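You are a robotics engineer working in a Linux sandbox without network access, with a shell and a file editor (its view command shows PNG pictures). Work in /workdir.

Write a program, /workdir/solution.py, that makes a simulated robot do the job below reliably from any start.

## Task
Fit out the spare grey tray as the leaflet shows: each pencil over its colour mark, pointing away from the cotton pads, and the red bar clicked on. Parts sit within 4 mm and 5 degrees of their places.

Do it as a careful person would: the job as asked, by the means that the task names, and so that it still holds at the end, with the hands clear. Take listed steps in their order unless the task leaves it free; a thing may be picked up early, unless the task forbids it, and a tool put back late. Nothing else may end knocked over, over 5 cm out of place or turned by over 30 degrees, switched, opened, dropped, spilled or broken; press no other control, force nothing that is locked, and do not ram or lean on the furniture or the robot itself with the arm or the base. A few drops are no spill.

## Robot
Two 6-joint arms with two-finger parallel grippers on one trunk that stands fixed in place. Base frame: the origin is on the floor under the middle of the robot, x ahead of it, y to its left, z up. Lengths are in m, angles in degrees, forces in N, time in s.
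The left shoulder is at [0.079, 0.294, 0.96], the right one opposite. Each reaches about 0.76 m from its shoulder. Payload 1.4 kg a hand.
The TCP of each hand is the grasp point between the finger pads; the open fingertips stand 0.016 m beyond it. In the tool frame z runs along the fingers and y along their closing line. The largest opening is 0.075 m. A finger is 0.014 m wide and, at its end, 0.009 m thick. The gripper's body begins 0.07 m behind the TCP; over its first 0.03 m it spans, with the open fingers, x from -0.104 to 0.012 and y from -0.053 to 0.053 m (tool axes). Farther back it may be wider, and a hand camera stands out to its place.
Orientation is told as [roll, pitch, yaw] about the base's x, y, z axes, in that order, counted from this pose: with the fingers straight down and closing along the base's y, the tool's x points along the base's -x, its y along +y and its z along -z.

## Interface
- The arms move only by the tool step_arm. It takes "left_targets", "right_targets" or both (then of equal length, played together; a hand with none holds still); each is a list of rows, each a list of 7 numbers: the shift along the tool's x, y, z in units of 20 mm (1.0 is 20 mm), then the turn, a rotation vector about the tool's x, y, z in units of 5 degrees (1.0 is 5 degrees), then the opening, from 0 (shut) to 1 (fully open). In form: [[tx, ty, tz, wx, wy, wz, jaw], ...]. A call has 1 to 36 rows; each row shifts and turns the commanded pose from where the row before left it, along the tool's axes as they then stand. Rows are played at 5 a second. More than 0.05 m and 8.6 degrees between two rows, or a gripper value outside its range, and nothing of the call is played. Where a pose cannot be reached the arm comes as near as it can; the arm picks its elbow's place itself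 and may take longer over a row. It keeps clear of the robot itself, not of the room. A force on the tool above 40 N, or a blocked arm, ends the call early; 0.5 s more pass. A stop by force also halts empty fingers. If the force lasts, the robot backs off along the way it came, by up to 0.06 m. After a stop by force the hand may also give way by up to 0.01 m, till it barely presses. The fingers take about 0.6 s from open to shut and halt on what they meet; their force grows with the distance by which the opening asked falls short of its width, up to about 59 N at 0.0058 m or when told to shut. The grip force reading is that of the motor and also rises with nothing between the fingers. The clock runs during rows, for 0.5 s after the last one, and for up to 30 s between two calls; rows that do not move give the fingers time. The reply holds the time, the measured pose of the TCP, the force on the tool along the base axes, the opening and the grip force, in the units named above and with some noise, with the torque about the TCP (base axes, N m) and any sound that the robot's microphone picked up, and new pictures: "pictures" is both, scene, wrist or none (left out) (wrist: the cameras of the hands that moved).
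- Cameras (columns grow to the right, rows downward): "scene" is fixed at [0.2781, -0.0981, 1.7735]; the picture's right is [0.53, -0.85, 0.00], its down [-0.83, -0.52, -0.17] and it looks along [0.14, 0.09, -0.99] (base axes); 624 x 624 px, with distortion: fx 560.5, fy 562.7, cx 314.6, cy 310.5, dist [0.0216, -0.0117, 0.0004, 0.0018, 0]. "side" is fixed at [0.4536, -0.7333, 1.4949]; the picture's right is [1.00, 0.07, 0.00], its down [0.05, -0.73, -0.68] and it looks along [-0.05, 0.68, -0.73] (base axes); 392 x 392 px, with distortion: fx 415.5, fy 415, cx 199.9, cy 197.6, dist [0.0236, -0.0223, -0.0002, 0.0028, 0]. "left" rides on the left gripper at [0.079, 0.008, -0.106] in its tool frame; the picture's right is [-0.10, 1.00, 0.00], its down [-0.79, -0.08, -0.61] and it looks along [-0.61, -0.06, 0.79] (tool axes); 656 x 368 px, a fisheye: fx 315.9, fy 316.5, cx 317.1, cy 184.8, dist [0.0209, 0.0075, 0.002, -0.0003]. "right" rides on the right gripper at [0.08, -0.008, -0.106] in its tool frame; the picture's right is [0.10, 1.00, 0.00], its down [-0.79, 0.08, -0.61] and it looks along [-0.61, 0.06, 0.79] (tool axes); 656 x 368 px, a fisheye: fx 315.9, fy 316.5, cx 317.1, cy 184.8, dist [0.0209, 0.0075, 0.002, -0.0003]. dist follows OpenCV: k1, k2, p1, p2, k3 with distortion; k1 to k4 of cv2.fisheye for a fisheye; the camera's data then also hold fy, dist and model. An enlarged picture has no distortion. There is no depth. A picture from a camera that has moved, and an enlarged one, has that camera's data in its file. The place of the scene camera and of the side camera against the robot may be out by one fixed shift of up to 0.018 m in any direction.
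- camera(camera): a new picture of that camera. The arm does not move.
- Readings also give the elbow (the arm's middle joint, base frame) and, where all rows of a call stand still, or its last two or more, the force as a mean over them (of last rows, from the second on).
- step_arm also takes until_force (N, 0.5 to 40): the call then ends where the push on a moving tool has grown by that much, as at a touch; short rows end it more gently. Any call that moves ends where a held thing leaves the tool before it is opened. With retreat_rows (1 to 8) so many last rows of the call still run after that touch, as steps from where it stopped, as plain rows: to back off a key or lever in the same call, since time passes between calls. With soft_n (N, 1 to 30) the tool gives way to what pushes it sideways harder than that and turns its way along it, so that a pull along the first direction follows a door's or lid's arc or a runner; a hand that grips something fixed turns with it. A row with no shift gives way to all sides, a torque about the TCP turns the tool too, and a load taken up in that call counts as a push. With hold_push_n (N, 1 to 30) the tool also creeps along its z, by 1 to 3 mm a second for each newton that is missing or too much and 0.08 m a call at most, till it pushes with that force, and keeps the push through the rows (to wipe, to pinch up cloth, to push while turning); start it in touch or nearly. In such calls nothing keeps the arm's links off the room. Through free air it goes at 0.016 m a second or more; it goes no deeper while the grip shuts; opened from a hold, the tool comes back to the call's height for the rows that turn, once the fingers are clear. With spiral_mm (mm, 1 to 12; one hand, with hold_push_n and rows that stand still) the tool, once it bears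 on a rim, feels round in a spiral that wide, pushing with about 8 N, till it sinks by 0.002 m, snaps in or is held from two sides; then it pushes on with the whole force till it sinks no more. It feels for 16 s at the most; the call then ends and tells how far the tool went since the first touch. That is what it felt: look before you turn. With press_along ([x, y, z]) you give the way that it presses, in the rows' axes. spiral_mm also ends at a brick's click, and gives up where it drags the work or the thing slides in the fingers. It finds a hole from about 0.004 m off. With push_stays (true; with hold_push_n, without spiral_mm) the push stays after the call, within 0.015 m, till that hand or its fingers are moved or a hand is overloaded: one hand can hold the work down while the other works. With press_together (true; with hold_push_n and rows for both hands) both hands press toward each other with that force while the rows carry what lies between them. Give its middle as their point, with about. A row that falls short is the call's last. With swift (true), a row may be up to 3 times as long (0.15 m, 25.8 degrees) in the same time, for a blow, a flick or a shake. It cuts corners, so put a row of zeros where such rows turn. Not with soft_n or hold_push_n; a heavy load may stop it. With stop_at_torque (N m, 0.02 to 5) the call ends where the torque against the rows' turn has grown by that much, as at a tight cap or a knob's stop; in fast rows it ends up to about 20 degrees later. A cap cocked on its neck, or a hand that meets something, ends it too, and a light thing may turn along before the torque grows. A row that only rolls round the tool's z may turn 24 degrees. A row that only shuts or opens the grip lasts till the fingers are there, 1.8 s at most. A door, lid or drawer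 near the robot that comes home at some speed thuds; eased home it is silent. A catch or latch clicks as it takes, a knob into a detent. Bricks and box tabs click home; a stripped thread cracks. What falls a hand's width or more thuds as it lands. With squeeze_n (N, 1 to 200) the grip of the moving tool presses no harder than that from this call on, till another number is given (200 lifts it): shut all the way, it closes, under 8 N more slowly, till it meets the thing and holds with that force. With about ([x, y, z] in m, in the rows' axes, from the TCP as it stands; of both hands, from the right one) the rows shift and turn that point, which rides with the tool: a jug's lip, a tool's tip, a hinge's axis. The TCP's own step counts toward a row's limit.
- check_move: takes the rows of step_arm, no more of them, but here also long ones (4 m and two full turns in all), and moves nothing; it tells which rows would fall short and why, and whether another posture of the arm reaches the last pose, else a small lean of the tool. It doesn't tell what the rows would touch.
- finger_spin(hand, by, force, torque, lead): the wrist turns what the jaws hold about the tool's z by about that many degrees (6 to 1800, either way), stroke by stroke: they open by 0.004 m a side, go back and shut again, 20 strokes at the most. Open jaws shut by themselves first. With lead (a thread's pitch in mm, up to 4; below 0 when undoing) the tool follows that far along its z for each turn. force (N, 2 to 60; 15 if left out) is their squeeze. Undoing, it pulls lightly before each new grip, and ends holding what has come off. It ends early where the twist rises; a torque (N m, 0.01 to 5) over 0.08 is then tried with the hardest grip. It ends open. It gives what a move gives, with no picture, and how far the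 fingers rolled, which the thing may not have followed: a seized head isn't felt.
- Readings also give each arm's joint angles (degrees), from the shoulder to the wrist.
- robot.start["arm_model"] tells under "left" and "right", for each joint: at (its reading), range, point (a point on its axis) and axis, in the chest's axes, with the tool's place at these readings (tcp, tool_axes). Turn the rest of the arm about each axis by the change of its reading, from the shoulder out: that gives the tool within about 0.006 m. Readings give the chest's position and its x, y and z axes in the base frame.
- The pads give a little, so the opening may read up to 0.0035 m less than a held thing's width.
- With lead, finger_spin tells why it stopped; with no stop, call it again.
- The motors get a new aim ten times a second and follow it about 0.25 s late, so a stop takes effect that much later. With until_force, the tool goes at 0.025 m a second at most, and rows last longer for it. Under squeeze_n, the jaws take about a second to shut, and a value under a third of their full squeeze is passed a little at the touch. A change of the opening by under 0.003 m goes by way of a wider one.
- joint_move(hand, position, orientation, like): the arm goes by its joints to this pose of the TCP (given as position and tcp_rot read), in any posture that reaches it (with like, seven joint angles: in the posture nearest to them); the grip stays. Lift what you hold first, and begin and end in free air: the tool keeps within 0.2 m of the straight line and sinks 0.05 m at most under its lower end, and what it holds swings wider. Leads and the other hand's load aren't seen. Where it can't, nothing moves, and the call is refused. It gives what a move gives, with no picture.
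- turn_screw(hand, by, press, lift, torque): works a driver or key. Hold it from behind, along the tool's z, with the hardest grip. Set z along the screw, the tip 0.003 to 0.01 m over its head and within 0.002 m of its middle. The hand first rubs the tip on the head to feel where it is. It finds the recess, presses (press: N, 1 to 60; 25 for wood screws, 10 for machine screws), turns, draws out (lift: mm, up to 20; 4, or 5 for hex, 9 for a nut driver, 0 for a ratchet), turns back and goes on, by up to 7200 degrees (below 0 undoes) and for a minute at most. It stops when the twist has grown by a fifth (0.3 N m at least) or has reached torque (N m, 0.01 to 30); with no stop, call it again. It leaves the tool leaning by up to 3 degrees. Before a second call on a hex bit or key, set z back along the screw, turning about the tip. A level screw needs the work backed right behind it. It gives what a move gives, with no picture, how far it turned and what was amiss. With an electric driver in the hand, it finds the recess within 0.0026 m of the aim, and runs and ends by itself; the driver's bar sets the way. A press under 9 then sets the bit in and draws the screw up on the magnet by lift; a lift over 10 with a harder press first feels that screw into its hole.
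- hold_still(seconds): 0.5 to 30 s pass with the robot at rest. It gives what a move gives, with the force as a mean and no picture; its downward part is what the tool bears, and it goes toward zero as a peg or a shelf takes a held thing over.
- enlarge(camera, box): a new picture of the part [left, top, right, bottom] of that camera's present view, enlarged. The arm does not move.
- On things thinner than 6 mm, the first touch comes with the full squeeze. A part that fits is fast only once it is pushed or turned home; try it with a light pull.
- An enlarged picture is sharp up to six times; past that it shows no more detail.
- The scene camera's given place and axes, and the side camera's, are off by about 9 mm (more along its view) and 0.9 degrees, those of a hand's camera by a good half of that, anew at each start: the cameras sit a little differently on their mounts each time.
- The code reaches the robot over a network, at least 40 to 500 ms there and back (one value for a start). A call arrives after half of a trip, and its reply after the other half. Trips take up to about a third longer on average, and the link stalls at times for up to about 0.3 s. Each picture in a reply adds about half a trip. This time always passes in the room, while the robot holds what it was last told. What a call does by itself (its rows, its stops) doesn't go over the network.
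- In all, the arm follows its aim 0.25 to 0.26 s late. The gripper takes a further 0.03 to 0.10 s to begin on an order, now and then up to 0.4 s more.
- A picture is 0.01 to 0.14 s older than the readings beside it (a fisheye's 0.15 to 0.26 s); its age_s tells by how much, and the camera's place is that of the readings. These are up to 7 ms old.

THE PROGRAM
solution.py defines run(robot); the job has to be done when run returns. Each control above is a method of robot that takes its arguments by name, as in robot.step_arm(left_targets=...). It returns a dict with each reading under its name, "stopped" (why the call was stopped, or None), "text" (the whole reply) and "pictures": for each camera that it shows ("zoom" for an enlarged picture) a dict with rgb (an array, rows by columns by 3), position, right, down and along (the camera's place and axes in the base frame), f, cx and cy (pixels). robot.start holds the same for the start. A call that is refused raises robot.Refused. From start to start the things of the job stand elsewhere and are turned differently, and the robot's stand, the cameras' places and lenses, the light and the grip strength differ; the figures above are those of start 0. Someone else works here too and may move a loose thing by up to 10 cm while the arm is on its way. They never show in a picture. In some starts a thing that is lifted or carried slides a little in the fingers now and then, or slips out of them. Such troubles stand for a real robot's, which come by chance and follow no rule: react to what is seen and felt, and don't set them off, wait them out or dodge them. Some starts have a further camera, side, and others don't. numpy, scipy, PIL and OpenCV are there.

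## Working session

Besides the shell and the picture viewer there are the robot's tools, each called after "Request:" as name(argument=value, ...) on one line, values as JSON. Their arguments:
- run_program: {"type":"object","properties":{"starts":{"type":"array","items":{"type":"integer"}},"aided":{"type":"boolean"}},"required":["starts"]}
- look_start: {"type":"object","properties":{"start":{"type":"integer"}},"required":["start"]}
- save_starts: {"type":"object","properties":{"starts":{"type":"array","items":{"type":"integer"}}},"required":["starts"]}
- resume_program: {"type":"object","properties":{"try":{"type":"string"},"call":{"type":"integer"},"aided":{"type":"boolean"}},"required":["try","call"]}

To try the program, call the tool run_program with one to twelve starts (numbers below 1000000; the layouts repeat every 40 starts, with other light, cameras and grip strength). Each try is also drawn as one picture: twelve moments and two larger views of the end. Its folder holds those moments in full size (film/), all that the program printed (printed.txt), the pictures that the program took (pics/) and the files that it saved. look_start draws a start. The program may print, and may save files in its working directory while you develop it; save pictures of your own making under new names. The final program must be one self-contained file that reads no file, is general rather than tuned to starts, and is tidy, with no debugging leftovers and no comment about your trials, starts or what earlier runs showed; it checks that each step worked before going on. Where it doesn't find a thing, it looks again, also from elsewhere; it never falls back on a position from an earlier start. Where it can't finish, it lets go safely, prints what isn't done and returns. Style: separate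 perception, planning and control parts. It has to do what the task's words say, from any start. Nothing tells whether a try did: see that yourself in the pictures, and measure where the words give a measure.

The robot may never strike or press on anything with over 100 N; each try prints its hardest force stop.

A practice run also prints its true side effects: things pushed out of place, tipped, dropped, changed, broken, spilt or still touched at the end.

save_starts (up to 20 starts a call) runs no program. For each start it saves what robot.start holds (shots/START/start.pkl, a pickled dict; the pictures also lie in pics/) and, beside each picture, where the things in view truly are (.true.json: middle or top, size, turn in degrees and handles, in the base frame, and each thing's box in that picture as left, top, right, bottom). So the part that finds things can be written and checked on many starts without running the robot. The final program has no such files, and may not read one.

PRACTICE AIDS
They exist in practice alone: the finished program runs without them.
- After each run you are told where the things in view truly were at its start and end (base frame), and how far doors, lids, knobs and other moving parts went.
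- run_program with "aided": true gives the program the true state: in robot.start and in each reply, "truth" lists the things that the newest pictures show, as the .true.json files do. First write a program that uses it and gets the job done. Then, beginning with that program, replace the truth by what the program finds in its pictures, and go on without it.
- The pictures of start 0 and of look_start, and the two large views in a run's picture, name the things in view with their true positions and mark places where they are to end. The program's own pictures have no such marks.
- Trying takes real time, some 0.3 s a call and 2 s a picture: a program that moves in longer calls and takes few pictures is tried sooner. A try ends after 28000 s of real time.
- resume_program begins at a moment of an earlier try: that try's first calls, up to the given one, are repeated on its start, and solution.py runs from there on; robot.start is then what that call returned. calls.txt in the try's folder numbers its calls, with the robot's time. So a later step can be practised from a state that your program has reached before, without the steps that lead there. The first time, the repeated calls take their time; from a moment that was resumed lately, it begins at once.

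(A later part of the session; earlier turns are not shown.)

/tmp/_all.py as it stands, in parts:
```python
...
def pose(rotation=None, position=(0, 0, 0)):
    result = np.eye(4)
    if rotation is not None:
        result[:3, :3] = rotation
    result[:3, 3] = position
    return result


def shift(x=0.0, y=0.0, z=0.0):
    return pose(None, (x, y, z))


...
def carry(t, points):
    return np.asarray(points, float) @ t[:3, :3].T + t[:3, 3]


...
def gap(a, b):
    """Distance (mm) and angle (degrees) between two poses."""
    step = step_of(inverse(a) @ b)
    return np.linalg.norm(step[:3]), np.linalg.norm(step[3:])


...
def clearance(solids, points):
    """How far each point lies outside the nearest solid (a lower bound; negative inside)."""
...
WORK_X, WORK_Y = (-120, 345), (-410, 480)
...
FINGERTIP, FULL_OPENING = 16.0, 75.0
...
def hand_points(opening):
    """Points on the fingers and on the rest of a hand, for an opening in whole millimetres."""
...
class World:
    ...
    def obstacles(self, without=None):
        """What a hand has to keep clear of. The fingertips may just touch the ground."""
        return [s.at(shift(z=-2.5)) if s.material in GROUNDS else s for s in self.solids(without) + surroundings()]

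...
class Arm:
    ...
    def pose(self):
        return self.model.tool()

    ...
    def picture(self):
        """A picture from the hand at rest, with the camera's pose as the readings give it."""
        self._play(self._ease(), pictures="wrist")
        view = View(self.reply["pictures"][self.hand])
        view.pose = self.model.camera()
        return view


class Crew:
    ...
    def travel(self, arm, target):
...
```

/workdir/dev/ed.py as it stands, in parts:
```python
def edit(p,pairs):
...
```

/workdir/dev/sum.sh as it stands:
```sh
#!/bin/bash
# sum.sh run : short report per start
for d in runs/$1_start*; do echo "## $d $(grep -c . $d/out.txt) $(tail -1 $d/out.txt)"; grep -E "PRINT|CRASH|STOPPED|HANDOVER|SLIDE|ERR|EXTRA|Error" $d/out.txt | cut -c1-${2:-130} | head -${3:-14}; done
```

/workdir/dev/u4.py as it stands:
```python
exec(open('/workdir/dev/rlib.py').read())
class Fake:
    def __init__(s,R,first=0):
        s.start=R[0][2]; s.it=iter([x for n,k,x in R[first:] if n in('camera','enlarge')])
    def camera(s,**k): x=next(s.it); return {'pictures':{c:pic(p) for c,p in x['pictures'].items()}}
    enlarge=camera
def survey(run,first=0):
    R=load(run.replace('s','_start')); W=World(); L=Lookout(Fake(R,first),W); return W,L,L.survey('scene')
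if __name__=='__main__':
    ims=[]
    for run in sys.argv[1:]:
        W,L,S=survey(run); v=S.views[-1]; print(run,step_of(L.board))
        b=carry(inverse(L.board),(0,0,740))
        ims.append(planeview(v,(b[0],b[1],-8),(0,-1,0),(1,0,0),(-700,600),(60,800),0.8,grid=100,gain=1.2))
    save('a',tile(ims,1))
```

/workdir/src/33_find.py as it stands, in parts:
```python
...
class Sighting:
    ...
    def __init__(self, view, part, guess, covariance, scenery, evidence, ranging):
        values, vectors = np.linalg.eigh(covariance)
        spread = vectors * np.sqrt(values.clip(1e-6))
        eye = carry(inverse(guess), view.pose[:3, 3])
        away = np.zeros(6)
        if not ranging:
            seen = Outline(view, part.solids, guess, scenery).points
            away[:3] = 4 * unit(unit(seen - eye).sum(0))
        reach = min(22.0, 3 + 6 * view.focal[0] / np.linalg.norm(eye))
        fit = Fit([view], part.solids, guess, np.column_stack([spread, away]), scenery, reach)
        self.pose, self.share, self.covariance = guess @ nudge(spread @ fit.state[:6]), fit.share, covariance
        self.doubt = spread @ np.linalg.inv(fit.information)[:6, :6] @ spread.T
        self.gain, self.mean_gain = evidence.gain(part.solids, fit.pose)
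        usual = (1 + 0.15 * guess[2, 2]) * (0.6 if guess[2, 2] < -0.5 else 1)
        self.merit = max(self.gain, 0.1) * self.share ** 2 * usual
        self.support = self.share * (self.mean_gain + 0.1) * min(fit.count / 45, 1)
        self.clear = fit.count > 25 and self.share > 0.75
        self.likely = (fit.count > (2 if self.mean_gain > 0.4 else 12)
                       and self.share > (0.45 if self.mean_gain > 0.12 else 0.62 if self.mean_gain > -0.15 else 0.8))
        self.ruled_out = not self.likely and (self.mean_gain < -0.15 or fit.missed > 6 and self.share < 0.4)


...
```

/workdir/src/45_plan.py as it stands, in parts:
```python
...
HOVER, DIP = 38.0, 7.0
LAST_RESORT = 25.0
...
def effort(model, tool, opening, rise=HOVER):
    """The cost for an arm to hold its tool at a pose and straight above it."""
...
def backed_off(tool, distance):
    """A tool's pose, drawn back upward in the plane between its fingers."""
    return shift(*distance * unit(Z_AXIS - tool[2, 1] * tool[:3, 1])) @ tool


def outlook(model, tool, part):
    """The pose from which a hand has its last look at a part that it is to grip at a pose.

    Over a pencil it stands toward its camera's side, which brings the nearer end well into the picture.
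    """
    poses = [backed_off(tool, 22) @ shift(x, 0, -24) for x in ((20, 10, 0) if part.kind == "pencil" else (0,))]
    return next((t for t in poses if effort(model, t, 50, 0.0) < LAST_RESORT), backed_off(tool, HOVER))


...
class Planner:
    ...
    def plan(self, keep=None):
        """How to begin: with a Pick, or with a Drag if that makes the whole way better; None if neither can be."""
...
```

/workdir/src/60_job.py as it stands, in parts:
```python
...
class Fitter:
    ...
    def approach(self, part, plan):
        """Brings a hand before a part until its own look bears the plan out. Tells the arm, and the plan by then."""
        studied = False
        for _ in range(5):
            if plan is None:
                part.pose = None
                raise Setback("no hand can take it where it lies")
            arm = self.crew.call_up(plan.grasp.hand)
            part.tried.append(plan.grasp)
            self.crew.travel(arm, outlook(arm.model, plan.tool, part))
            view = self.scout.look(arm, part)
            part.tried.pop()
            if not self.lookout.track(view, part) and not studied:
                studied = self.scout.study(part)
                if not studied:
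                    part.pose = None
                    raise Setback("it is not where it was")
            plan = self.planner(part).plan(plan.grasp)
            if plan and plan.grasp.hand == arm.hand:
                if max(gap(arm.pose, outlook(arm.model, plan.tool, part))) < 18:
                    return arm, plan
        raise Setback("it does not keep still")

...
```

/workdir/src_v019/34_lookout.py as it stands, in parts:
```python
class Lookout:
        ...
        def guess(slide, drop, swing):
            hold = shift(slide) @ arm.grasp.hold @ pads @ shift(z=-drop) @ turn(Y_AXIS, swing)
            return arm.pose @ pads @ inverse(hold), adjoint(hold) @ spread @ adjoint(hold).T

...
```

View /tmp/v.png

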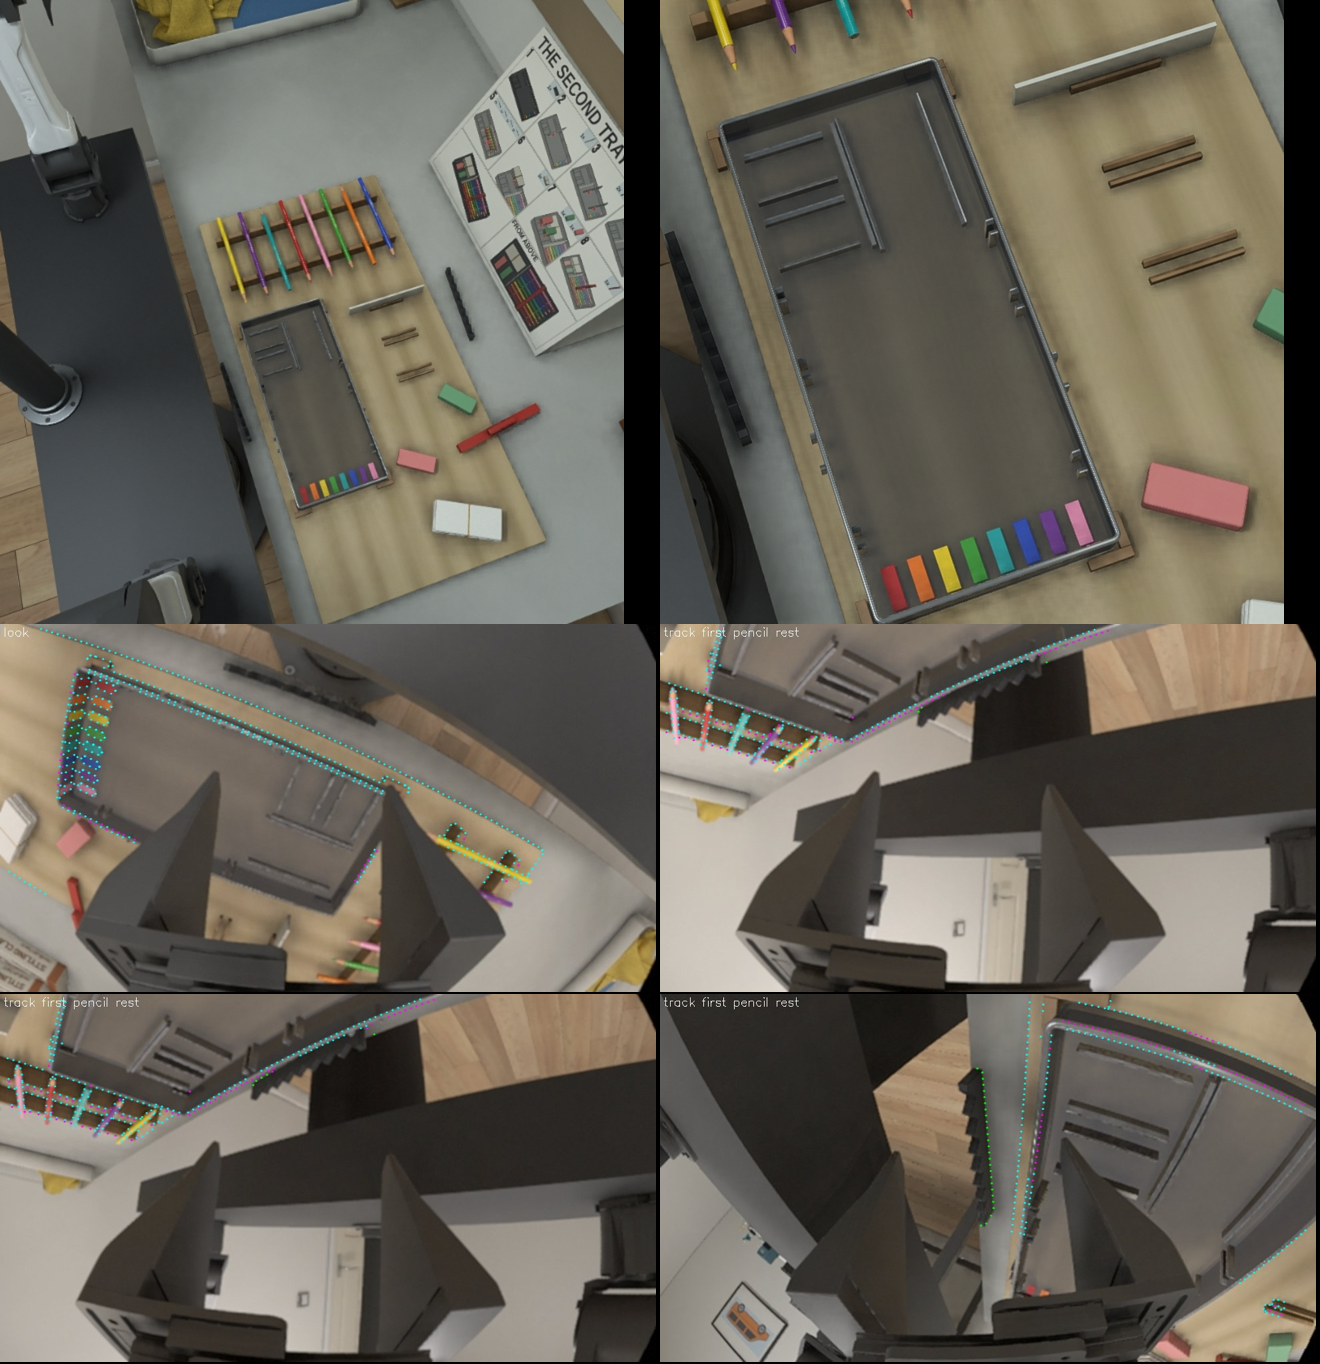

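```bash
cd /workdir && cat dev/u7.py; cat dev/plib.py; cat dev/dbg.py | head -120
```

```text
exec(open('/workdir/dev/u4.py').read().split("if __name__")[0])
for run in sys.argv[1:]:
    W,L,S=survey(run); n=int(run.split('s')[1])%40
    d,T=start(n); O=np.r_[tray_xy(T),748]; txt=[]
    parts=[p for p in W.parts if p.kind!='pencil' or 1]
    L.locate(S,parts)
    for p in parts:
        tr=[(np.array(t['centre'])*1000-O,t['tilt']) for t in T if tname(t)==p.material]
        if p.pose is None: txt.append(p.name+' NONE'); continue
        e,tilt=min((np.linalg.norm((t-p.pose[:3,3])[:2]),k) for t,k in tr)
        mine=np.degrees(np.arccos(abs(p.pose[2,2])))
        if e>6 or p.kind!='pencil' and abs(mine-tilt)>30: txt.append('%s e%.0f tilt %.0f/%.0f'%(p.name,e,mine,tilt))
    print(run,txt,flush=True)
exec(open('/workdir/dev/lib.py').read())
def desc(W,p,g):
    h=g.hold; tip=carry(h,(0,0,16)); sg=1 if h[0,0]>0 else -1
    return '%s off%+d lean%+d'%(g.hand[0],tip[0]*sg,-np.degrees(np.arcsin(h[0,2]))*sg)
def setup(s):
    d,T=start(s); O=np.r_[tray_xy(T),748]; W=World(); M={}
    for h in('left','right'):
        K=Kinematics(d,h); M[h]=HandModel(K,shift(79,8,-106),K.solve(tool_reading(d,h))); M[h].begin(shift(*O))
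    rests=[t for t in T if tname(t)=='rest']
    for p in W.parts:
        if p.kind=='pencil': p.pose=shift(RACK_X[RACK.index(p.material)],RACK_Y,RACK_Z)@turn(Z_AXIS,90 if p.material in('turquoise','orange') else -90); continue
        t=rests.pop() if p.material=='rest' else [t for t in T if tname(t)==p.material][0]
        p.pose=W.resting(p,tpose(t,O)@turn(X_AXIS,90 if t['tilt']>60 else 0))
    return W,M,O
import pickle,time,traceback
np.set_printoptions(precision=1,suppress=True,linewidth=170)
T0=time.time(); REC=[]; SIGHTS=[]; STATE={'n':0,'t':0,'truth':None,'origin':None,'sight':None,'tag':''}
def pr(*a): print('[%d %.0f]'%(STATE['n'],STATE['t']),*a,file=open('out.txt','a'))
def f1(v): return '('+' '.join('%.1f'%x for x in v)+')'
class Spy:
    def __init__(s,r):
        s.r=r; s.start=r.start; s.Refused=r.Refused; REC.append(('start',{},s.strip(r.start)))
        for t in s.things(r.start):
            if t['name']=='tray divider': STATE['origin']=np.array(t['centre'])*1000-[175,120,13]
    @staticmethod
    def things(x):
        t=x.get('truth') or []
        return t.get('things',[]) if isinstance(t,dict) else t
    @staticmethod
    def strip(x):
        x=dict(x); x['pictures']={k:{a:b for a,b in v.items() if a!='rgb'} for k,v in x.get('pictures',{}).items()}; return x
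    def __getattr__(s,n):
        def f(**k):
            x=getattr(s.r,n)(**k); STATE['n']+=1; STATE['t']=x.get('time_s',STATE['t']); REC.append((n,k,s.strip(x)))
            if x.get('pictures'):
                STATE['truth']=s.things(x)
                for t in STATE['truth']:
                    if t['name']=='spare grey tray': STATE['origin']=np.r_[np.array(t['centre'][:2])*1000,748]
            if x.get('stopped'): pr('STOPPED',x['stopped'])
            extra=[q for q in x if not q.startswith(('left_','right_','chest')) and q not in('stopped','text','time_s','pictures','truth','taken','stops so far') and 'times;' not in q and 'joints allow' not in q]
            if extra: pr('EXTRA',[(q,x[q]) for q in extra])
            if 'hold_push_n' in k: pr('    push',*[(f1(np.array(x[h+'_position'])*1000),f1(x[h+'_tcp_rot']),f1(x[h+'_wrist_force'])) for h in('left','right') if h+'_targets' in k][0])
            return x
        return f
NAMES={'red':'carmine','orange':'tangerine','yellow':'lemon','green':'leaf','turquoise':'turquoise','blue':'cobalt','purple':'plum','pink':'blush','divider':'divider','rest':'rest','pads':'cotton','green eraser':'green block','pink eraser':'pink block','bar':'clip bar'}
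def true_off(part,P):
    if STATE['origin'] is None: return ''
    c=[(np.array(t['centre'])*1000-STATE['origin']-P[:3,3],t) for t in STATE['truth'] or [] if NAMES[part.material] in t['name'] and 'centre' in t]
    if not c: return ''
    e,t=min(c,key=lambda q:np.linalg.norm(q[0]))
    return 'TRUE-est '+f1(e)+' tilt %d h%d'%(t['tilt'],round(1000*(t['foot_top_z'][1]-t['foot_top_z'][0])))
def overlay(view,fits,name):
    im=np.clip((view.rgb/255.)**.75*255,0,255).astype(np.uint8); im=cv2.resize(im,None,fx=1.5,fy=1.5,interpolation=cv2.INTER_CUBIC)
    for f,P,c in fits:
        k=0
        for o in getattr(f,'outlines',[]):
            m=f.matched[k:k+len(o.points)];k+=len(o.points)
            for p,ok in zip(view.project(carry(P,o.points)),m):
                q=((p+.5)*1.5-.5)*16; cv2.circle(im,(int(q[0]),int(q[1])),16,c if ok else (255,0,255),-1,cv2.LINE_AA,4)
    cv2.putText(im,name,(5,18),0,.6,(255,255,255),1); cv2.imwrite('o%03d.jpg'%STATE['n'],im[...,::-1],[1,85])
def wrapm(cls,name,after=None,before=None):
    f=getattr(cls,name); static=isinstance(cls.__dict__[name],staticmethod)
    def g(*a,**k):
        b=before(*a,**k) if before else None
        r=f(*a,**k)
        if after: after(r,b,*a,**k)
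        return r
    setattr(cls,name,staticmethod(g) if static else g)
def err(a,b): return np.r_[(a-b)[:3,3],np.degrees(vector_of(a@inverse(b)))]
def gdesc(g):
    h=g.hold; tip=carry(h,(0,0,16)); return '%s tip%s z%s w%.1f'%(g.hand[0],f1(tip),f1(h[:3,2]*10),g.width)
_sight=sight
def sight(view,part,guesses,*a,**k):
    s=_sight(view,part,guesses,*a,**k); STATE.setdefault('sights',[]).append((s,guesses[0][0])); return s
_Fit=Fit
class Fit(_Fit):
    def __init__(s,*a,**k): _Fit.__init__(s,*a,**k); STATE['fit']=s
_Sighting=Sighting
class Sighting(_Sighting):
    def __init__(s,*a,**k): _Sighting.__init__(s,*a,**k); s.fit=STATE['fit']; s.count=s.fit.count
_Fix=CameraFix
class CameraFix(_Fix):
    def __init__(s,*a,**k): _Fix.__init__(s,*a,**k); s.fit=STATE['fit']; STATE.setdefault('fixes',[]).append(s)
def snap(L,v,tag,part,**more):
    w=L.world
    SIGHTS.append(dict(tag=tag,n=v.n,pose=v.pose,tool=v.tool,opening=v.opening,hand=v.side,part=w.parts.index(part),parts=[(p.pose,p.seated,p.fitted) for p in w.parts],**more)); STATE['sights']=[]
def b_look(L,arm,*a): STATE['fixes']=[]; return arm.pose
def a_look(v,b,L,arm,*a,**k):
    fix=v.fix=max(STATE['fixes'],key=lambda f:f.share); v.n=STATE['n']; v.tool=arm.pose; v.opening=arm.opening; v.side=arm.hand
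    pr(' look',arm.hand[0],'%.2f'%fix.share,fix.count,('' if v.fixed else 'UNFIXED')+(' MULTI' if len(STATE['fixes'])>1 else ''),f1((arm.pose-b)[:3,3]),'open %.1f'%arm.opening)
    overlay(v,[(fix.fit,np.eye(4),(0,255,255))],'look')
def a_sight(tag,getpart):
    def f(r,b,L,v,*a,**k):
        part=getpart(*a); ok=r is not None and r is not False and getattr(r,'likely',True)
        if not STATE['sights']: return pr(' ',tag,part.name,'nothing FAILED')
        s,g=STATE['sights'][-1] if ok else STATE['sights'][0]
        pr(' ',tag,part.name,'sh %.2f n %d g %.2f'%(s.share,s.count,s.mean_gain),'d',f1(step_of(inverse(g)@s.pose)),('' if s.likely else 'UNSURE') if ok else 'FAILED','WIDE' if len(STATE['sights'])>1 else '',true_off(part,s.pose))
        overlay(v,[(v.fix.fit,np.eye(4),(0,255,255)),(s.fit,s.fit.pose,(0,255,0))],tag+' '+part.name)
    return f
wrapm(Lookout,'look',a_look,b_look)
wrapm(Lookout,'track',a_sight('track',lambda p:p),lambda L,v,p:snap(L,v,'track',p))
wrapm(Lookout,'in_hand',a_sight('in_hand',lambda A:A.part),lambda L,v,A:snap(L,v,'in_hand',A.part,hold=A.grasp.hold))
wrapm(Lookout,'offered',a_sight('offered',lambda A,w:A.part),lambda L,v,A,w:snap(L,v,'offered',A.part,hold=A.grasp.hold,where=w,gopen=A.opening))
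wrapm(Lookout,'in_place',a_sight('in_place',lambda p,*a:p),lambda L,v,p,*a:snap(L,v,'in_place',p))
wrapm(Lookout,'locate',lambda r,b,L,s,parts:[pr('  located',p.name,None if p.pose is None else f1(step_of(p.pose)),p.seated) for p in parts if not p.seated or len(parts)<5])
wrapm(Lookout,'survey',lambda r,b,L,c:pr('survey',c,r is not None and f1(step_of(L.board))))
wrapm(Planner,'plan',lambda r,b,*a:pr('  plan',*(('%.1f'%r.cost,gdesc(r.grasp),'open %.0f'%r.opening if isinstance(r,Pick) else 'DRAG '+f1(r.shifts[-1])+str(len(r.shifts)),'swing '+f1(step_of(inverse(a[0].part.pose)@r.tool@inverse(r.grasp.hold))[3:])) if r else [None])))
wrapm(Arm,'creep',lambda r,b,A,*t:pr('   creep',f1(err(A.pose,t[-1])),'F',f1(A.reply[A.hand+'_wrist_force'])))
for _n in ('click','drag'): wrapm(Arm,_n,lambda r,b,A,f,*s:pr('   press',f,f1(err(A.pose,b)),A.part and f1(step_of(A.part_pose)),repr(A.heard)),lambda A,f,*s:A.pose)
wrapm(Arm,'set_jaw',lambda r,b,A,o,**k:o<75 and pr('   jaw %.1f -> %.1f'%(o,A.opening),A.reply[A.hand+'_grip_force'],f1((A.pose-b)[:3,3])),lambda A,o,**k:A.pose)
wrapm(Fitter,'fit',None,lambda J,p:pr('=====',p.name,'r%.0f'%(time.time()-T0),*[f1(inverse(m.base)[:3,3]) for m in J.crew.models.values()]))
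PLANS={}
def dump_plan(P,*a):
    PLANS[STATE['n']]=dict(part=P.world.parts.index(P.part),parts=[(p.pose,p.seated,p.fitted,[tuple(g) for g in p.tried]) for p in P.world.parts],models={h:{k:copy.deepcopy(v) for k,v in m.__dict__.items() if k!='kinematics'} for h,m in P.models.items()},arg=[tuple(x) for x in a[:1] if x])
wrapm(Planner,'__init__',lambda r,b,P,*a:dump_plan(P))
wrapm(Fitter,'lower',None,lambda A,t:pr('  lower',f1(step_of(inverse(A.part.goal)@t))))
wrapm(Fitter,'hand_over',None,lambda J,A,m:pr('  HANDOVER',f1(step_of(m.place)),gdesc(m.grasp)))
wrapm(Fitter,'nest',None,lambda J,A,t:pr('  nest',f1(step_of(inverse(A.part.goal)@t))))
wrapm(Part,'seen_at',lambda r,b,p,t:pr('  SEEN',p.name,p.fitted,t is not None and f1(step_of(inverse(p.goal)@p.upright(t))),t is not None and true_off(p,p.goal).replace('-est','')))
wrapm(Fitter,'free_hands',None,lambda J:pr('  free_hands'))
wrapm(Scout,'review',None,lambda J:pr('===== review'))
wrapm(Scout,'calibrate',lambda r,b,J,h:pr('mount',f1(step_of(inverse(J.crew.models[h].lens)@J.crew.models[h].mount)),'off',f1(J.crew.models[h].state[2])))
_print=print
_run=run
def run(robot):
    globals()['print']=lambda *a,**k:_print(*a,**k) if k else pr('PRINT',*a)
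    try: _run(Spy(robot))
    except Exception: pr('CRASH',traceback.format_exc())
    pr('END r%.0f'%(time.time()-T0)); pickle.dump(REC,open('rec.pkl','wb')); pickle.dump(SIGHTS,open('sights.pkl','wb')); pickle.dump(PLANS,open('plans.pkl','wb'))
wrapm(Scout,'study',lambda r,b,S,p:pr('  STUDY',p.name,r,p.pose is not None and f1(step_of(p.pose)),p.pose is not None and true_off(p,p.pose)))
wrapm(Scout,'search',None,lambda S,p:pr('  SEARCH',p.name))
```

```bash
cd /workdir && export OMP_NUM_THREADS=1 OPENBLAS_NUM_THREADS=1 && python - <<'E'
exec(open('dev/ed.py').read())
edit('src/45_plan.py',[('''def outlook(model, tool, part):
    """The pose from which a hand has its last look at a part that it is to grip at a pose.

    Over a pencil it stands toward its camera's side, which brings the nearer end well into the picture.
    """
    poses = [backed_off(tool, 22) @ shift(x, 0, -24) for x in ((20, 10, 0) if part.kind == "pencil" else (0,))]
    return next((t for t in poses if effort(model, t, 50, 0.0) < LAST_RESORT), backed_off(tool, HOVER))
''','''def outlook(model, tool, part, obstacles):
    """The pose from which a hand has its last look at a part that it is to grip at a pose.

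    Over a pencil it stands toward its camera's side, which brings the nearer end well into the picture.
    It stands high enough for the fingers to close in from wide open without catching on anything.
    """
    poses = [backed_off(tool, 22) @ shift(x, 0, -24) for x in ((20, 10, 0) if part.kind == "pencil" else (0,))]
    lowest = next((t for t in poses if effort(model, t, 50, 0.0) < LAST_RESORT), backed_off(tool, HOVER))
    swept = np.vstack([hand_points(opening)[0] for opening in range(int(FULL_OPENING), 0, -15)])
    poses = [backed_off(lowest, more) for more in range(0, 40, 6)]
    return next((t for t in poses if clearance(obstacles, carry(t, swept)).min() > 6), poses[-1])
''')])
edit('src/60_job.py',[('''            self.crew.travel(arm, outlook(arm.model, plan.tool, part))
''','''            self.crew.travel(arm, outlook(arm.model, plan.tool, part, self.world.obstacles(part)))
'''),('''                if max(gap(arm.pose, outlook(arm.model, plan.tool, part))) < 18:
''','''                if max(gap(arm.pose, outlook(arm.model, plan.tool, part, self.world.obstacles(part)))) < 18:
''')])
edit('src/33_find.py',[('''        usual = (1 + 0.15 * guess[2, 2]) * (0.6 if guess[2, 2] < -0.5 else 1)
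''','''        overhanging = carry(self.pose, part.points)[:, 0].min() < WORK_X[0] - 2
        usual = (1 + 0.15 * guess[2, 2]) * (0.6 if guess[2, 2] < -0.5 else 1) * (0.4 if overhanging else 1)
''')])
E
python dev/build.py dbg err4; cat dev/u4.py | head -30; cat dev/lib.py | head -40; python dev/u7.py 042s133 042s53
```

```text
2838 lines
exec(open('/workdir/dev/rlib.py').read())
class Fake:
    def __init__(s,R,first=0):
        s.start=R[0][2]; s.it=iter([x for n,k,x in R[first:] if n in('camera','enlarge')])
    def camera(s,**k): x=next(s.it); return {'pictures':{c:pic(p) for c,p in x['pictures'].items()}}
    enlarge=camera
def survey(run,first=0):
    R=load(run.replace('s','_start')); W=World(); L=Lookout(Fake(R,first),W); return W,L,L.survey('scene')
if __name__=='__main__':
    ims=[]
    for run in sys.argv[1:]:
        W,L,S=survey(run); v=S.views[-1]; print(run,step_of(L.board))
        b=carry(inverse(L.board),(0,0,740))
        ims.append(planeview(v,(b[0],b[1],-8),(0,-1,0),(1,0,0),(-700,600),(60,800),0.8,grid=100,gain=1.2))
    save('a',tile(ims,1))
import glob,pickle,json,os,sys
from PIL import Image
_src=''.join(open(f).read()+'\n\n' for f in sorted(glob.glob('/workdir/src/*.py')))
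open('/tmp/_all.py','w').write(_src)
exec(compile(_src,'/tmp/_all.py','exec'))
np.set_printoptions(precision=2,suppress=True,linewidth=170)
def save(name,im): Image.fromarray(np.ascontiguousarray(im)).save('/workdir/v/'+name+'.png')
def start(s):
    d=pickle.load(open(f'/workdir/shots/{s}/start.pkl','rb'))
    t={}
    for f in glob.glob(f'/workdir/shots/{s}/pics/*.true.json'):
        for x in json.load(open(f))['things']: t[(x['name'],tuple(x['centre']))]=x
    return d,list(t.values())
def tray_xy(things):
    for x in things:
        if x['name']=='tray divider': return np.array(x['centre'][:2])*1000-[175,120]
def tile(ims,n):
    h=max(i.shape[0] for i in ims);w=max(i.shape[1] for i in ims)
    ims=[np.pad(i,((0,h-i.shape[0]),(0,w-i.shape[1]),(0,0))) for i in ims]
    while len(ims)%n: ims.append(np.zeros_like(ims[0]))
    return np.vstack([np.hstack(ims[i:i+n]) for i in range(0,len(ims),n)])
def planeview(v,o,eu,ev,ur,vr,s,grid=10,gain=1.0):
    """rectify on plane o+u*eu+v*ev; u to the right, v upward"""
    us=np.arange(ur[0],ur[1],1/s); vs=np.arange(vr[1],vr[0],-1/s)
    P=np.array(o,float)+us[None,:,None]*np.array(eu)+vs[:,None,None]*np.array(ev)
    px=v.project(P).astype(np.float32)
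    im=cv2.remap(v.rgb,px[...,0],px[...,1],cv2.INTER_CUBIC)
    im=np.clip(im*gain,0,255).astype(np.uint8)
    if grid:
        for u in np.arange(np.ceil(ur[0]/grid)*grid,ur[1],grid):
            c=int(round((u-ur[0])*s)); im[::6,min(c,im.shape[1]-1)]=(0,255,255); cv2.putText(im,'%g'%u,(c+1,10),0,.35,(255,255,255),1)
        for w in np.arange(np.ceil(vr[0]/grid)*grid,vr[1],grid):
            r=int(round((vr[1]-w)*s)); im[min(r,im.shape[0]-1),::6]=(0,255,255); cv2.putText(im,'%g'%w,(0,r-1),0,.35,(255,255,255),1)
    return im
import time
def show(view,fits,scale=1,gamma=.8,cam=False):
    im=np.clip((view.rgb/255.)**gamma*255,0,255).astype(np.uint8)
    im=cv2.resize(im,None,fx=scale,fy=scale,interpolation=cv2.INTER_CUBIC)
    for f in fits:
        P=np.eye(4) if hasattr(f,'fit') else f.pose
042s133 ['first pencil rest e7 tilt 0/0']
042s53 ['first pencil rest e13 tilt 1/0']
```

Request:
run_program(starts=[133,173,225,186])

```text
start 133: the program ran to its end; ended at 709 s after 229 calls; force stops 0; side effects: none; picture: runs/043_start133/film.png
truly, at the start (base frame, m): tray divider middle [0.481, 0.025, 0.761], turned -90.0 degrees; pencil rest middle [0.599, -0.016, 0.749], turned -6.0 degrees; pencil rest middle [0.194, -0.058, 0.749], turned -177.0 degrees; carmine studio pencil middle [0.372, 0.18, 0.767], turned -90.0 degrees; tangerine studio pencil middle [0.486, 0.18, 0.767], turned 90.0 degrees; lemon studio pencil middle [0.258, 0.18, 0.767], turned -90.0 degrees; leaf studio pencil middle [0.448, 0.18, 0.767], turned -90.0 degrees; turquoise studio pencil middle [0.334, 0.18, 0.767], turned 90.0 degrees; cobalt studio pencil middle [0.524, 0.18, 0.767], turned -90.0 degrees; plum studio pencil middle [0.296, 0.18, 0.767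], turned -90.0 degrees; blush studio pencil middle [0.41, 0.18, 0.767], turned -90.0 degrees; banded cotton pad bundle middle [0.461, -0.339, 0.76], turned 153.0 degrees; pink block eraser middle [0.426, -0.237, 0.755], turned 57.0 degrees; green block eraser middle [0.524, -0.169, 0.755], turned -140.0 degrees; clip bar middle [0.567, -0.23, 0.756], turned 98.0 degrees; pencil project board middle [0.391, -0.06, 0.754], turned -90.0 degrees
truly, at the end (base frame, m): tray divider middle [0.481, 0.025, 0.761], turned -90.0 degrees; pencil rest middle [0.599, -0.016, 0.749], turned -6.0 degrees; pencil rest middle [0.306, -0.1, 0.761], turned 90.0 degrees; carmine studio pencil middle [0.372, 0.18, 0.767], turned -90.0 degrees; tangerine studio pencil middle [0.486, 0.18, 0.767], turned 90.0 degrees; lemon studio pencil middle [0.258, 0.18, 0.767], turned -90.0 degrees; leaf studio pencil middle [0.448, 0.18, 0.767], turned -90.0 degrees; turquoise studio pencil middle [0.334, 0.18, 0.767], turned 90.0 degrees; cobalt studio pencil middle [0.524, 0.18, 0.767], turned -90.0 degrees; plum studio pencil middle [0.296, 0.18, 0.767], turned -90.0 degrees; blush studio pencil middle [0.41, 0.18, 0.767], turned -90.0 degrees; banded cotton pad bundle middle [0.461, -0.339, 0.76], turned 153.0 degrees; pink block eraser middle [0.426, -0.237, 0.755], turned 57.0 degrees; green block eraser middle [0.524, -0.169, 0.755], turned -140.0 degrees; clip bar middle [0.306, -0.149, 0.782], turned 90.0 degrees

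start 173: the program ran to its end; ended at 227 s after 90 calls; force stops 0; side effects: none; picture: runs/043_start173/film.png
truly, at the start (base frame, m): tray divider middle [0.481, 0.025, 0.761], turned -90.0 degrees; pencil rest middle [0.599, -0.016, 0.749], turned -6.0 degrees; pencil rest middle [0.194, -0.058, 0.749], turned -177.0 degrees; carmine studio pencil middle [0.372, 0.18, 0.767], turned -90.0 degrees; tangerine studio pencil middle [0.486, 0.18, 0.767], turned 90.0 degrees; lemon studio pencil middle [0.258, 0.18, 0.767], turned -90.0 degrees; leaf studio pencil middle [0.448, 0.18, 0.767], turned -90.0 degrees; turquoise studio pencil middle [0.334, 0.18, 0.767], turned 90.0 degrees; cobalt studio pencil middle [0.524, 0.18, 0.767], turned -90.0 degrees; plum studio pencil middle [0.296, 0.18, 0.767], turned -90.0 degrees; blush studio pencil middle [0.41, 0.18, 0.767], turned -90.0 degrees; banded cotton pad bundle middle [0.461, -0.339, 0.76], turned 153.0 degrees; pink block eraser middle [0.426, -0.237, 0.755], turned 57.0 degrees; green block eraser middle [0.524, -0.169, 0.755], turned -140.0 degrees; clip bar middle [0.567, -0.23, 0.756], turned 98.0 degrees; spare grey tray middle [0.306, -0.095, 0.763], turned -90.0 degrees
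truly, at the end (base frame, m): tray divider middle [0.481, 0.025, 0.761], turned -90.0 degrees; pencil rest middle [0.305, -0.101, 0.761], turned 90.0 degrees; pencil rest middle [0.194, -0.058, 0.749], turned -177.0 degrees; carmine studio pencil middle [0.372, 0.18, 0.767], turned -90.0 degrees; tangerine studio pencil middle [0.486, 0.18, 0.767], turned 90.0 degrees; lemon studio pencil middle [0.258, 0.18, 0.767], turned -90.0 degrees; leaf studio pencil middle [0.448, 0.18, 0.767], turned -90.0 degrees; turquoise studio pencil middle [0.334, 0.18, 0.767], turned 90.0 degrees; cobalt studio pencil middle [0.524, 0.18, 0.767], turned -90.0 degrees; plum studio pencil middle [0.296, 0.18, 0.767], turned -90.0 degrees; blush studio pencil middle [0.41, 0.18, 0.767], turned -90.0 degrees; banded cotton pad bundle middle [0.461, -0.339, 0.76], turned 153.0 degrees; pink block eraser middle [0.426, -0.237, 0.755], turned 57.0 degrees; green block eraser middle [0.524, -0.169, 0.755], turned -140.0 degrees; clip bar middle [0.306, -0.151, 0.782], turned 90.0 degrees

start 225: the program ran to its end; ended at 658 s after 200 calls; force stops 0; side effects: none; picture: runs/043_start225/film.png
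truly, at the start (base frame, m): tray divider middle [0.581, 0.025, 0.761], turned -90.0 degrees; pencil rest middle [0.682, 0.157, 0.743], turned -17.0 degrees; pencil rest middle [0.699, -0.091, 0.749], turned -179.0 degrees; carmine studio pencil middle [0.472, 0.18, 0.767], turned -90.0 degrees; tangerine studio pencil middle [0.586, 0.18, 0.767], turned 90.0 degrees; lemon studio pencil middle [0.358, 0.18, 0.767], turned -90.0 degrees; leaf studio pencil middle [0.548, 0.18, 0.767], turned -90.0 degrees; turquoise studio pencil middle [0.434, 0.18, 0.767], turned 90.0 degrees; cobalt studio pencil middle [0.624, 0.18, 0.767], turned -90.0 degrees; plum studio pencil middle [0.396, 0.18, 0.767], turned -90.0 degrees; blush studio pencil middle [0.51, 0.18, 0.767], turned -90.0 degrees; banded cotton pad bundle middle [0.386, -0.298, 0.76], turned 175.0 degrees; pink block eraser middle [0.436, -0.369, 0.755], turned -157.0 degrees; green block eraser middle [0.587, -0.365, 0.755], turned 55.0 degrees; clip bar middle [0.617, -0.246, 0.758], turned 116.0 degrees; spare grey tray middle [0.406, -0.095, 0.763], turned -90.0 degrees
truly, at the end (base frame, m): tray divider middle [0.581, 0.025, 0.761], turned -90.0 degrees; pencil rest middle [0.406, -0.101, 0.761], turned -90.0 degrees; pencil rest middle [0.699, -0.091, 0.749], turned -179.0 degrees; carmine studio pencil middle [0.472, 0.18, 0.767], turned -90.0 degrees; tangerine studio pencil middle [0.586, 0.18, 0.767], turned 90.0 degrees; lemon studio pencil middle [0.358, 0.18, 0.767], turned -90.0 degrees; leaf studio pencil middle [0.548, 0.18, 0.767], turned -90.0 degrees; turquoise studio pencil middle [0.434, 0.18, 0.767], turned 90.0 degrees; cobalt studio pencil middle [0.624, 0.18, 0.767], turned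 -90.0 degrees; plum studio pencil middle [0.396, 0.18, 0.767], turned -90.0 degrees; blush studio pencil middle [0.51, 0.18, 0.767], turned -90.0 degrees; banded cotton pad bundle middle [0.386, -0.298, 0.76], turned 175.0 degrees; pink block eraser middle [0.436, -0.369, 0.755], turned -157.0 degrees; green block eraser middle [0.587, -0.365, 0.755], turned 55.0 degrees; clip bar middle [0.406, -0.15, 0.782], turned -90.0 degrees

start 186: the program ran to its end; ended at 280 s after 107 calls; force stops 0; side effects: none; picture: runs/043_start186/film.png
truly, at the start (base frame, m): tray divider middle [0.581, 0.025, 0.761], turned -90.0 degrees; pencil rest middle [0.696, -0.085, 0.749], turned 0.0 degrees; pencil rest middle [0.669, 0.044, 0.749], turned 178.0 degrees; carmine studio pencil middle [0.472, 0.18, 0.767], turned -90.0 degrees; tangerine studio pencil middle [0.586, 0.18, 0.767], turned 90.0 degrees; lemon studio pencil middle [0.358, 0.18, 0.767], turned -90.0 degrees; leaf studio pencil middle [0.548, 0.18, 0.767], turned -90.0 degrees; turquoise studio pencil middle [0.434, 0.18, 0.767], turned 90.0 degrees; cobalt studio pencil middle [0.624, 0.18, 0.767], turned -90.0 degrees; plum studio pencil middle [0.396, 0.18, 0.767], turned -90.0 degrees; blush studio pencil middle [0.51, 0.18, 0.767], turned -90.0 degrees; banded cotton pad bundle middle [0.356, -0.39, 0.76], turned 67.0 degrees; pink block eraser middle [0.563, -0.267, 0.755], turned -70.0 degrees; green block eraser middle [0.588, -0.34, 0.755], turned 100.0 degrees; clip bar middle [0.579, -0.185, 0.759], turned -90.0 degrees; pencil project board middle [0.491, -0.06, 0.754], turned -90.0 degrees
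truly, at the end (base frame, m): tray divider middle [0.581, 0.025, 0.761], turned -90.0 degrees; pencil rest middle [0.696, -0.085, 0.749], turned 0.0 degrees; pencil rest middle [0.406, -0.101, 0.761], turned -90.0 degrees; carmine studio pencil middle [0.472, 0.18, 0.767], turned -90.0 degrees; tangerine studio pencil middle [0.586, 0.18, 0.767], turned 90.0 degrees; lemon studio pencil middle [0.358, 0.18, 0.767], turned -90.0 degrees; leaf studio pencil middle [0.548, 0.18, 0.767], turned -90.0 degrees; turquoise studio pencil middle [0.434, 0.18, 0.767], turned 90.0 degrees; cobalt studio pencil middle [0.624, 0.18, 0.767], turned -90.0 degrees; plum studio pencil middle [0.396, 0.18, 0.767], turned -90.0 degrees; blush studio pencil middle [0.51, 0.18, 0.767], turned -90.0 degrees; banded cotton pad bundle middle [0.356, -0.39, 0.76], turned 67.0 degrees; pink block eraser middle [0.563, -0.267, 0.755], turned -70.0 degrees; green block eraser middle [0.588, -0.34, 0.755], turned 100.0 degrees; clip bar middle [0.407, -0.15, 0.782], turned -90.0 degrees
```

```bash
cd /workdir; dev/sum.sh 043; awk 'length>120' src/*.py; python dev/unused.py
```

```text
## runs/043_start133 182 [229 709] END r872
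[47 177] PRINT first pencil rest: the fingers have met something
[78 285] PRINT first pencil rest: the fingers have met something
[112 420] PRINT first pencil rest: the fingers have met something
[216 687] EXTRA [('heard', 'snap')]
[229 709] PRINT Not done: divider, second pencil rest, pink pencil, purple pencil, blue pencil, turquoise pencil, green pencil, ye
## runs/043_start173 75 [90 227] END r304
[77 204] EXTRA [('heard', 'snap')]
[90 227] PRINT Not done: divider, second pencil rest, pink pencil, purple pencil, blue pencil, turquoise pencil, green pencil, yel
## runs/043_start186 84 [107 280] END r358
[94 258] EXTRA [('heard', 'snap')]
[107 280] PRINT Not done: divider, second pencil rest, pink pencil, purple pencil, blue pencil, turquoise pencil, green pencil, ye
## runs/043_start225 162 [200 658] END r1015
[89 331]   HANDOVER (-60.0 95.6 95.1 45.0 7.9 18.9) r tip(33.0 -0.0 -5.0) z(1.7 -0.0 -9.8) w6.0
[129 427] PRINT red bar: it does not show in the hand
[130 429] STOPPED stopped in row 2 (right hand): the held thing left the tool; the commanded pose is now the measured one
[130 429] EXTRA [('stopped in row 2 (right hand)', 'the held thing left the tool; the commanded pose is now the measured one')]
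[131 430] PRINT red bar: stopped in row 2 (right hand): the held thing left the tool; the commanded pose is now the measured one
[162 560]   HANDOVER (-0.7 7.3 99.2 -0.0 -127.3 127.3) r tip(-33.0 0.0 -7.9) z(-1.7 0.0 -9.8) w14.0
[183 627] EXTRA [('heard', 'snap')]
[200 658] PRINT Not done: divider, second pencil rest, pink pencil, purple pencil, blue pencil, turquoise pencil, green pencil, ye
unused def __getattr__
undefined self in top
unread L in b_look
unread L in a_look
unread L in f
unread b in f
```

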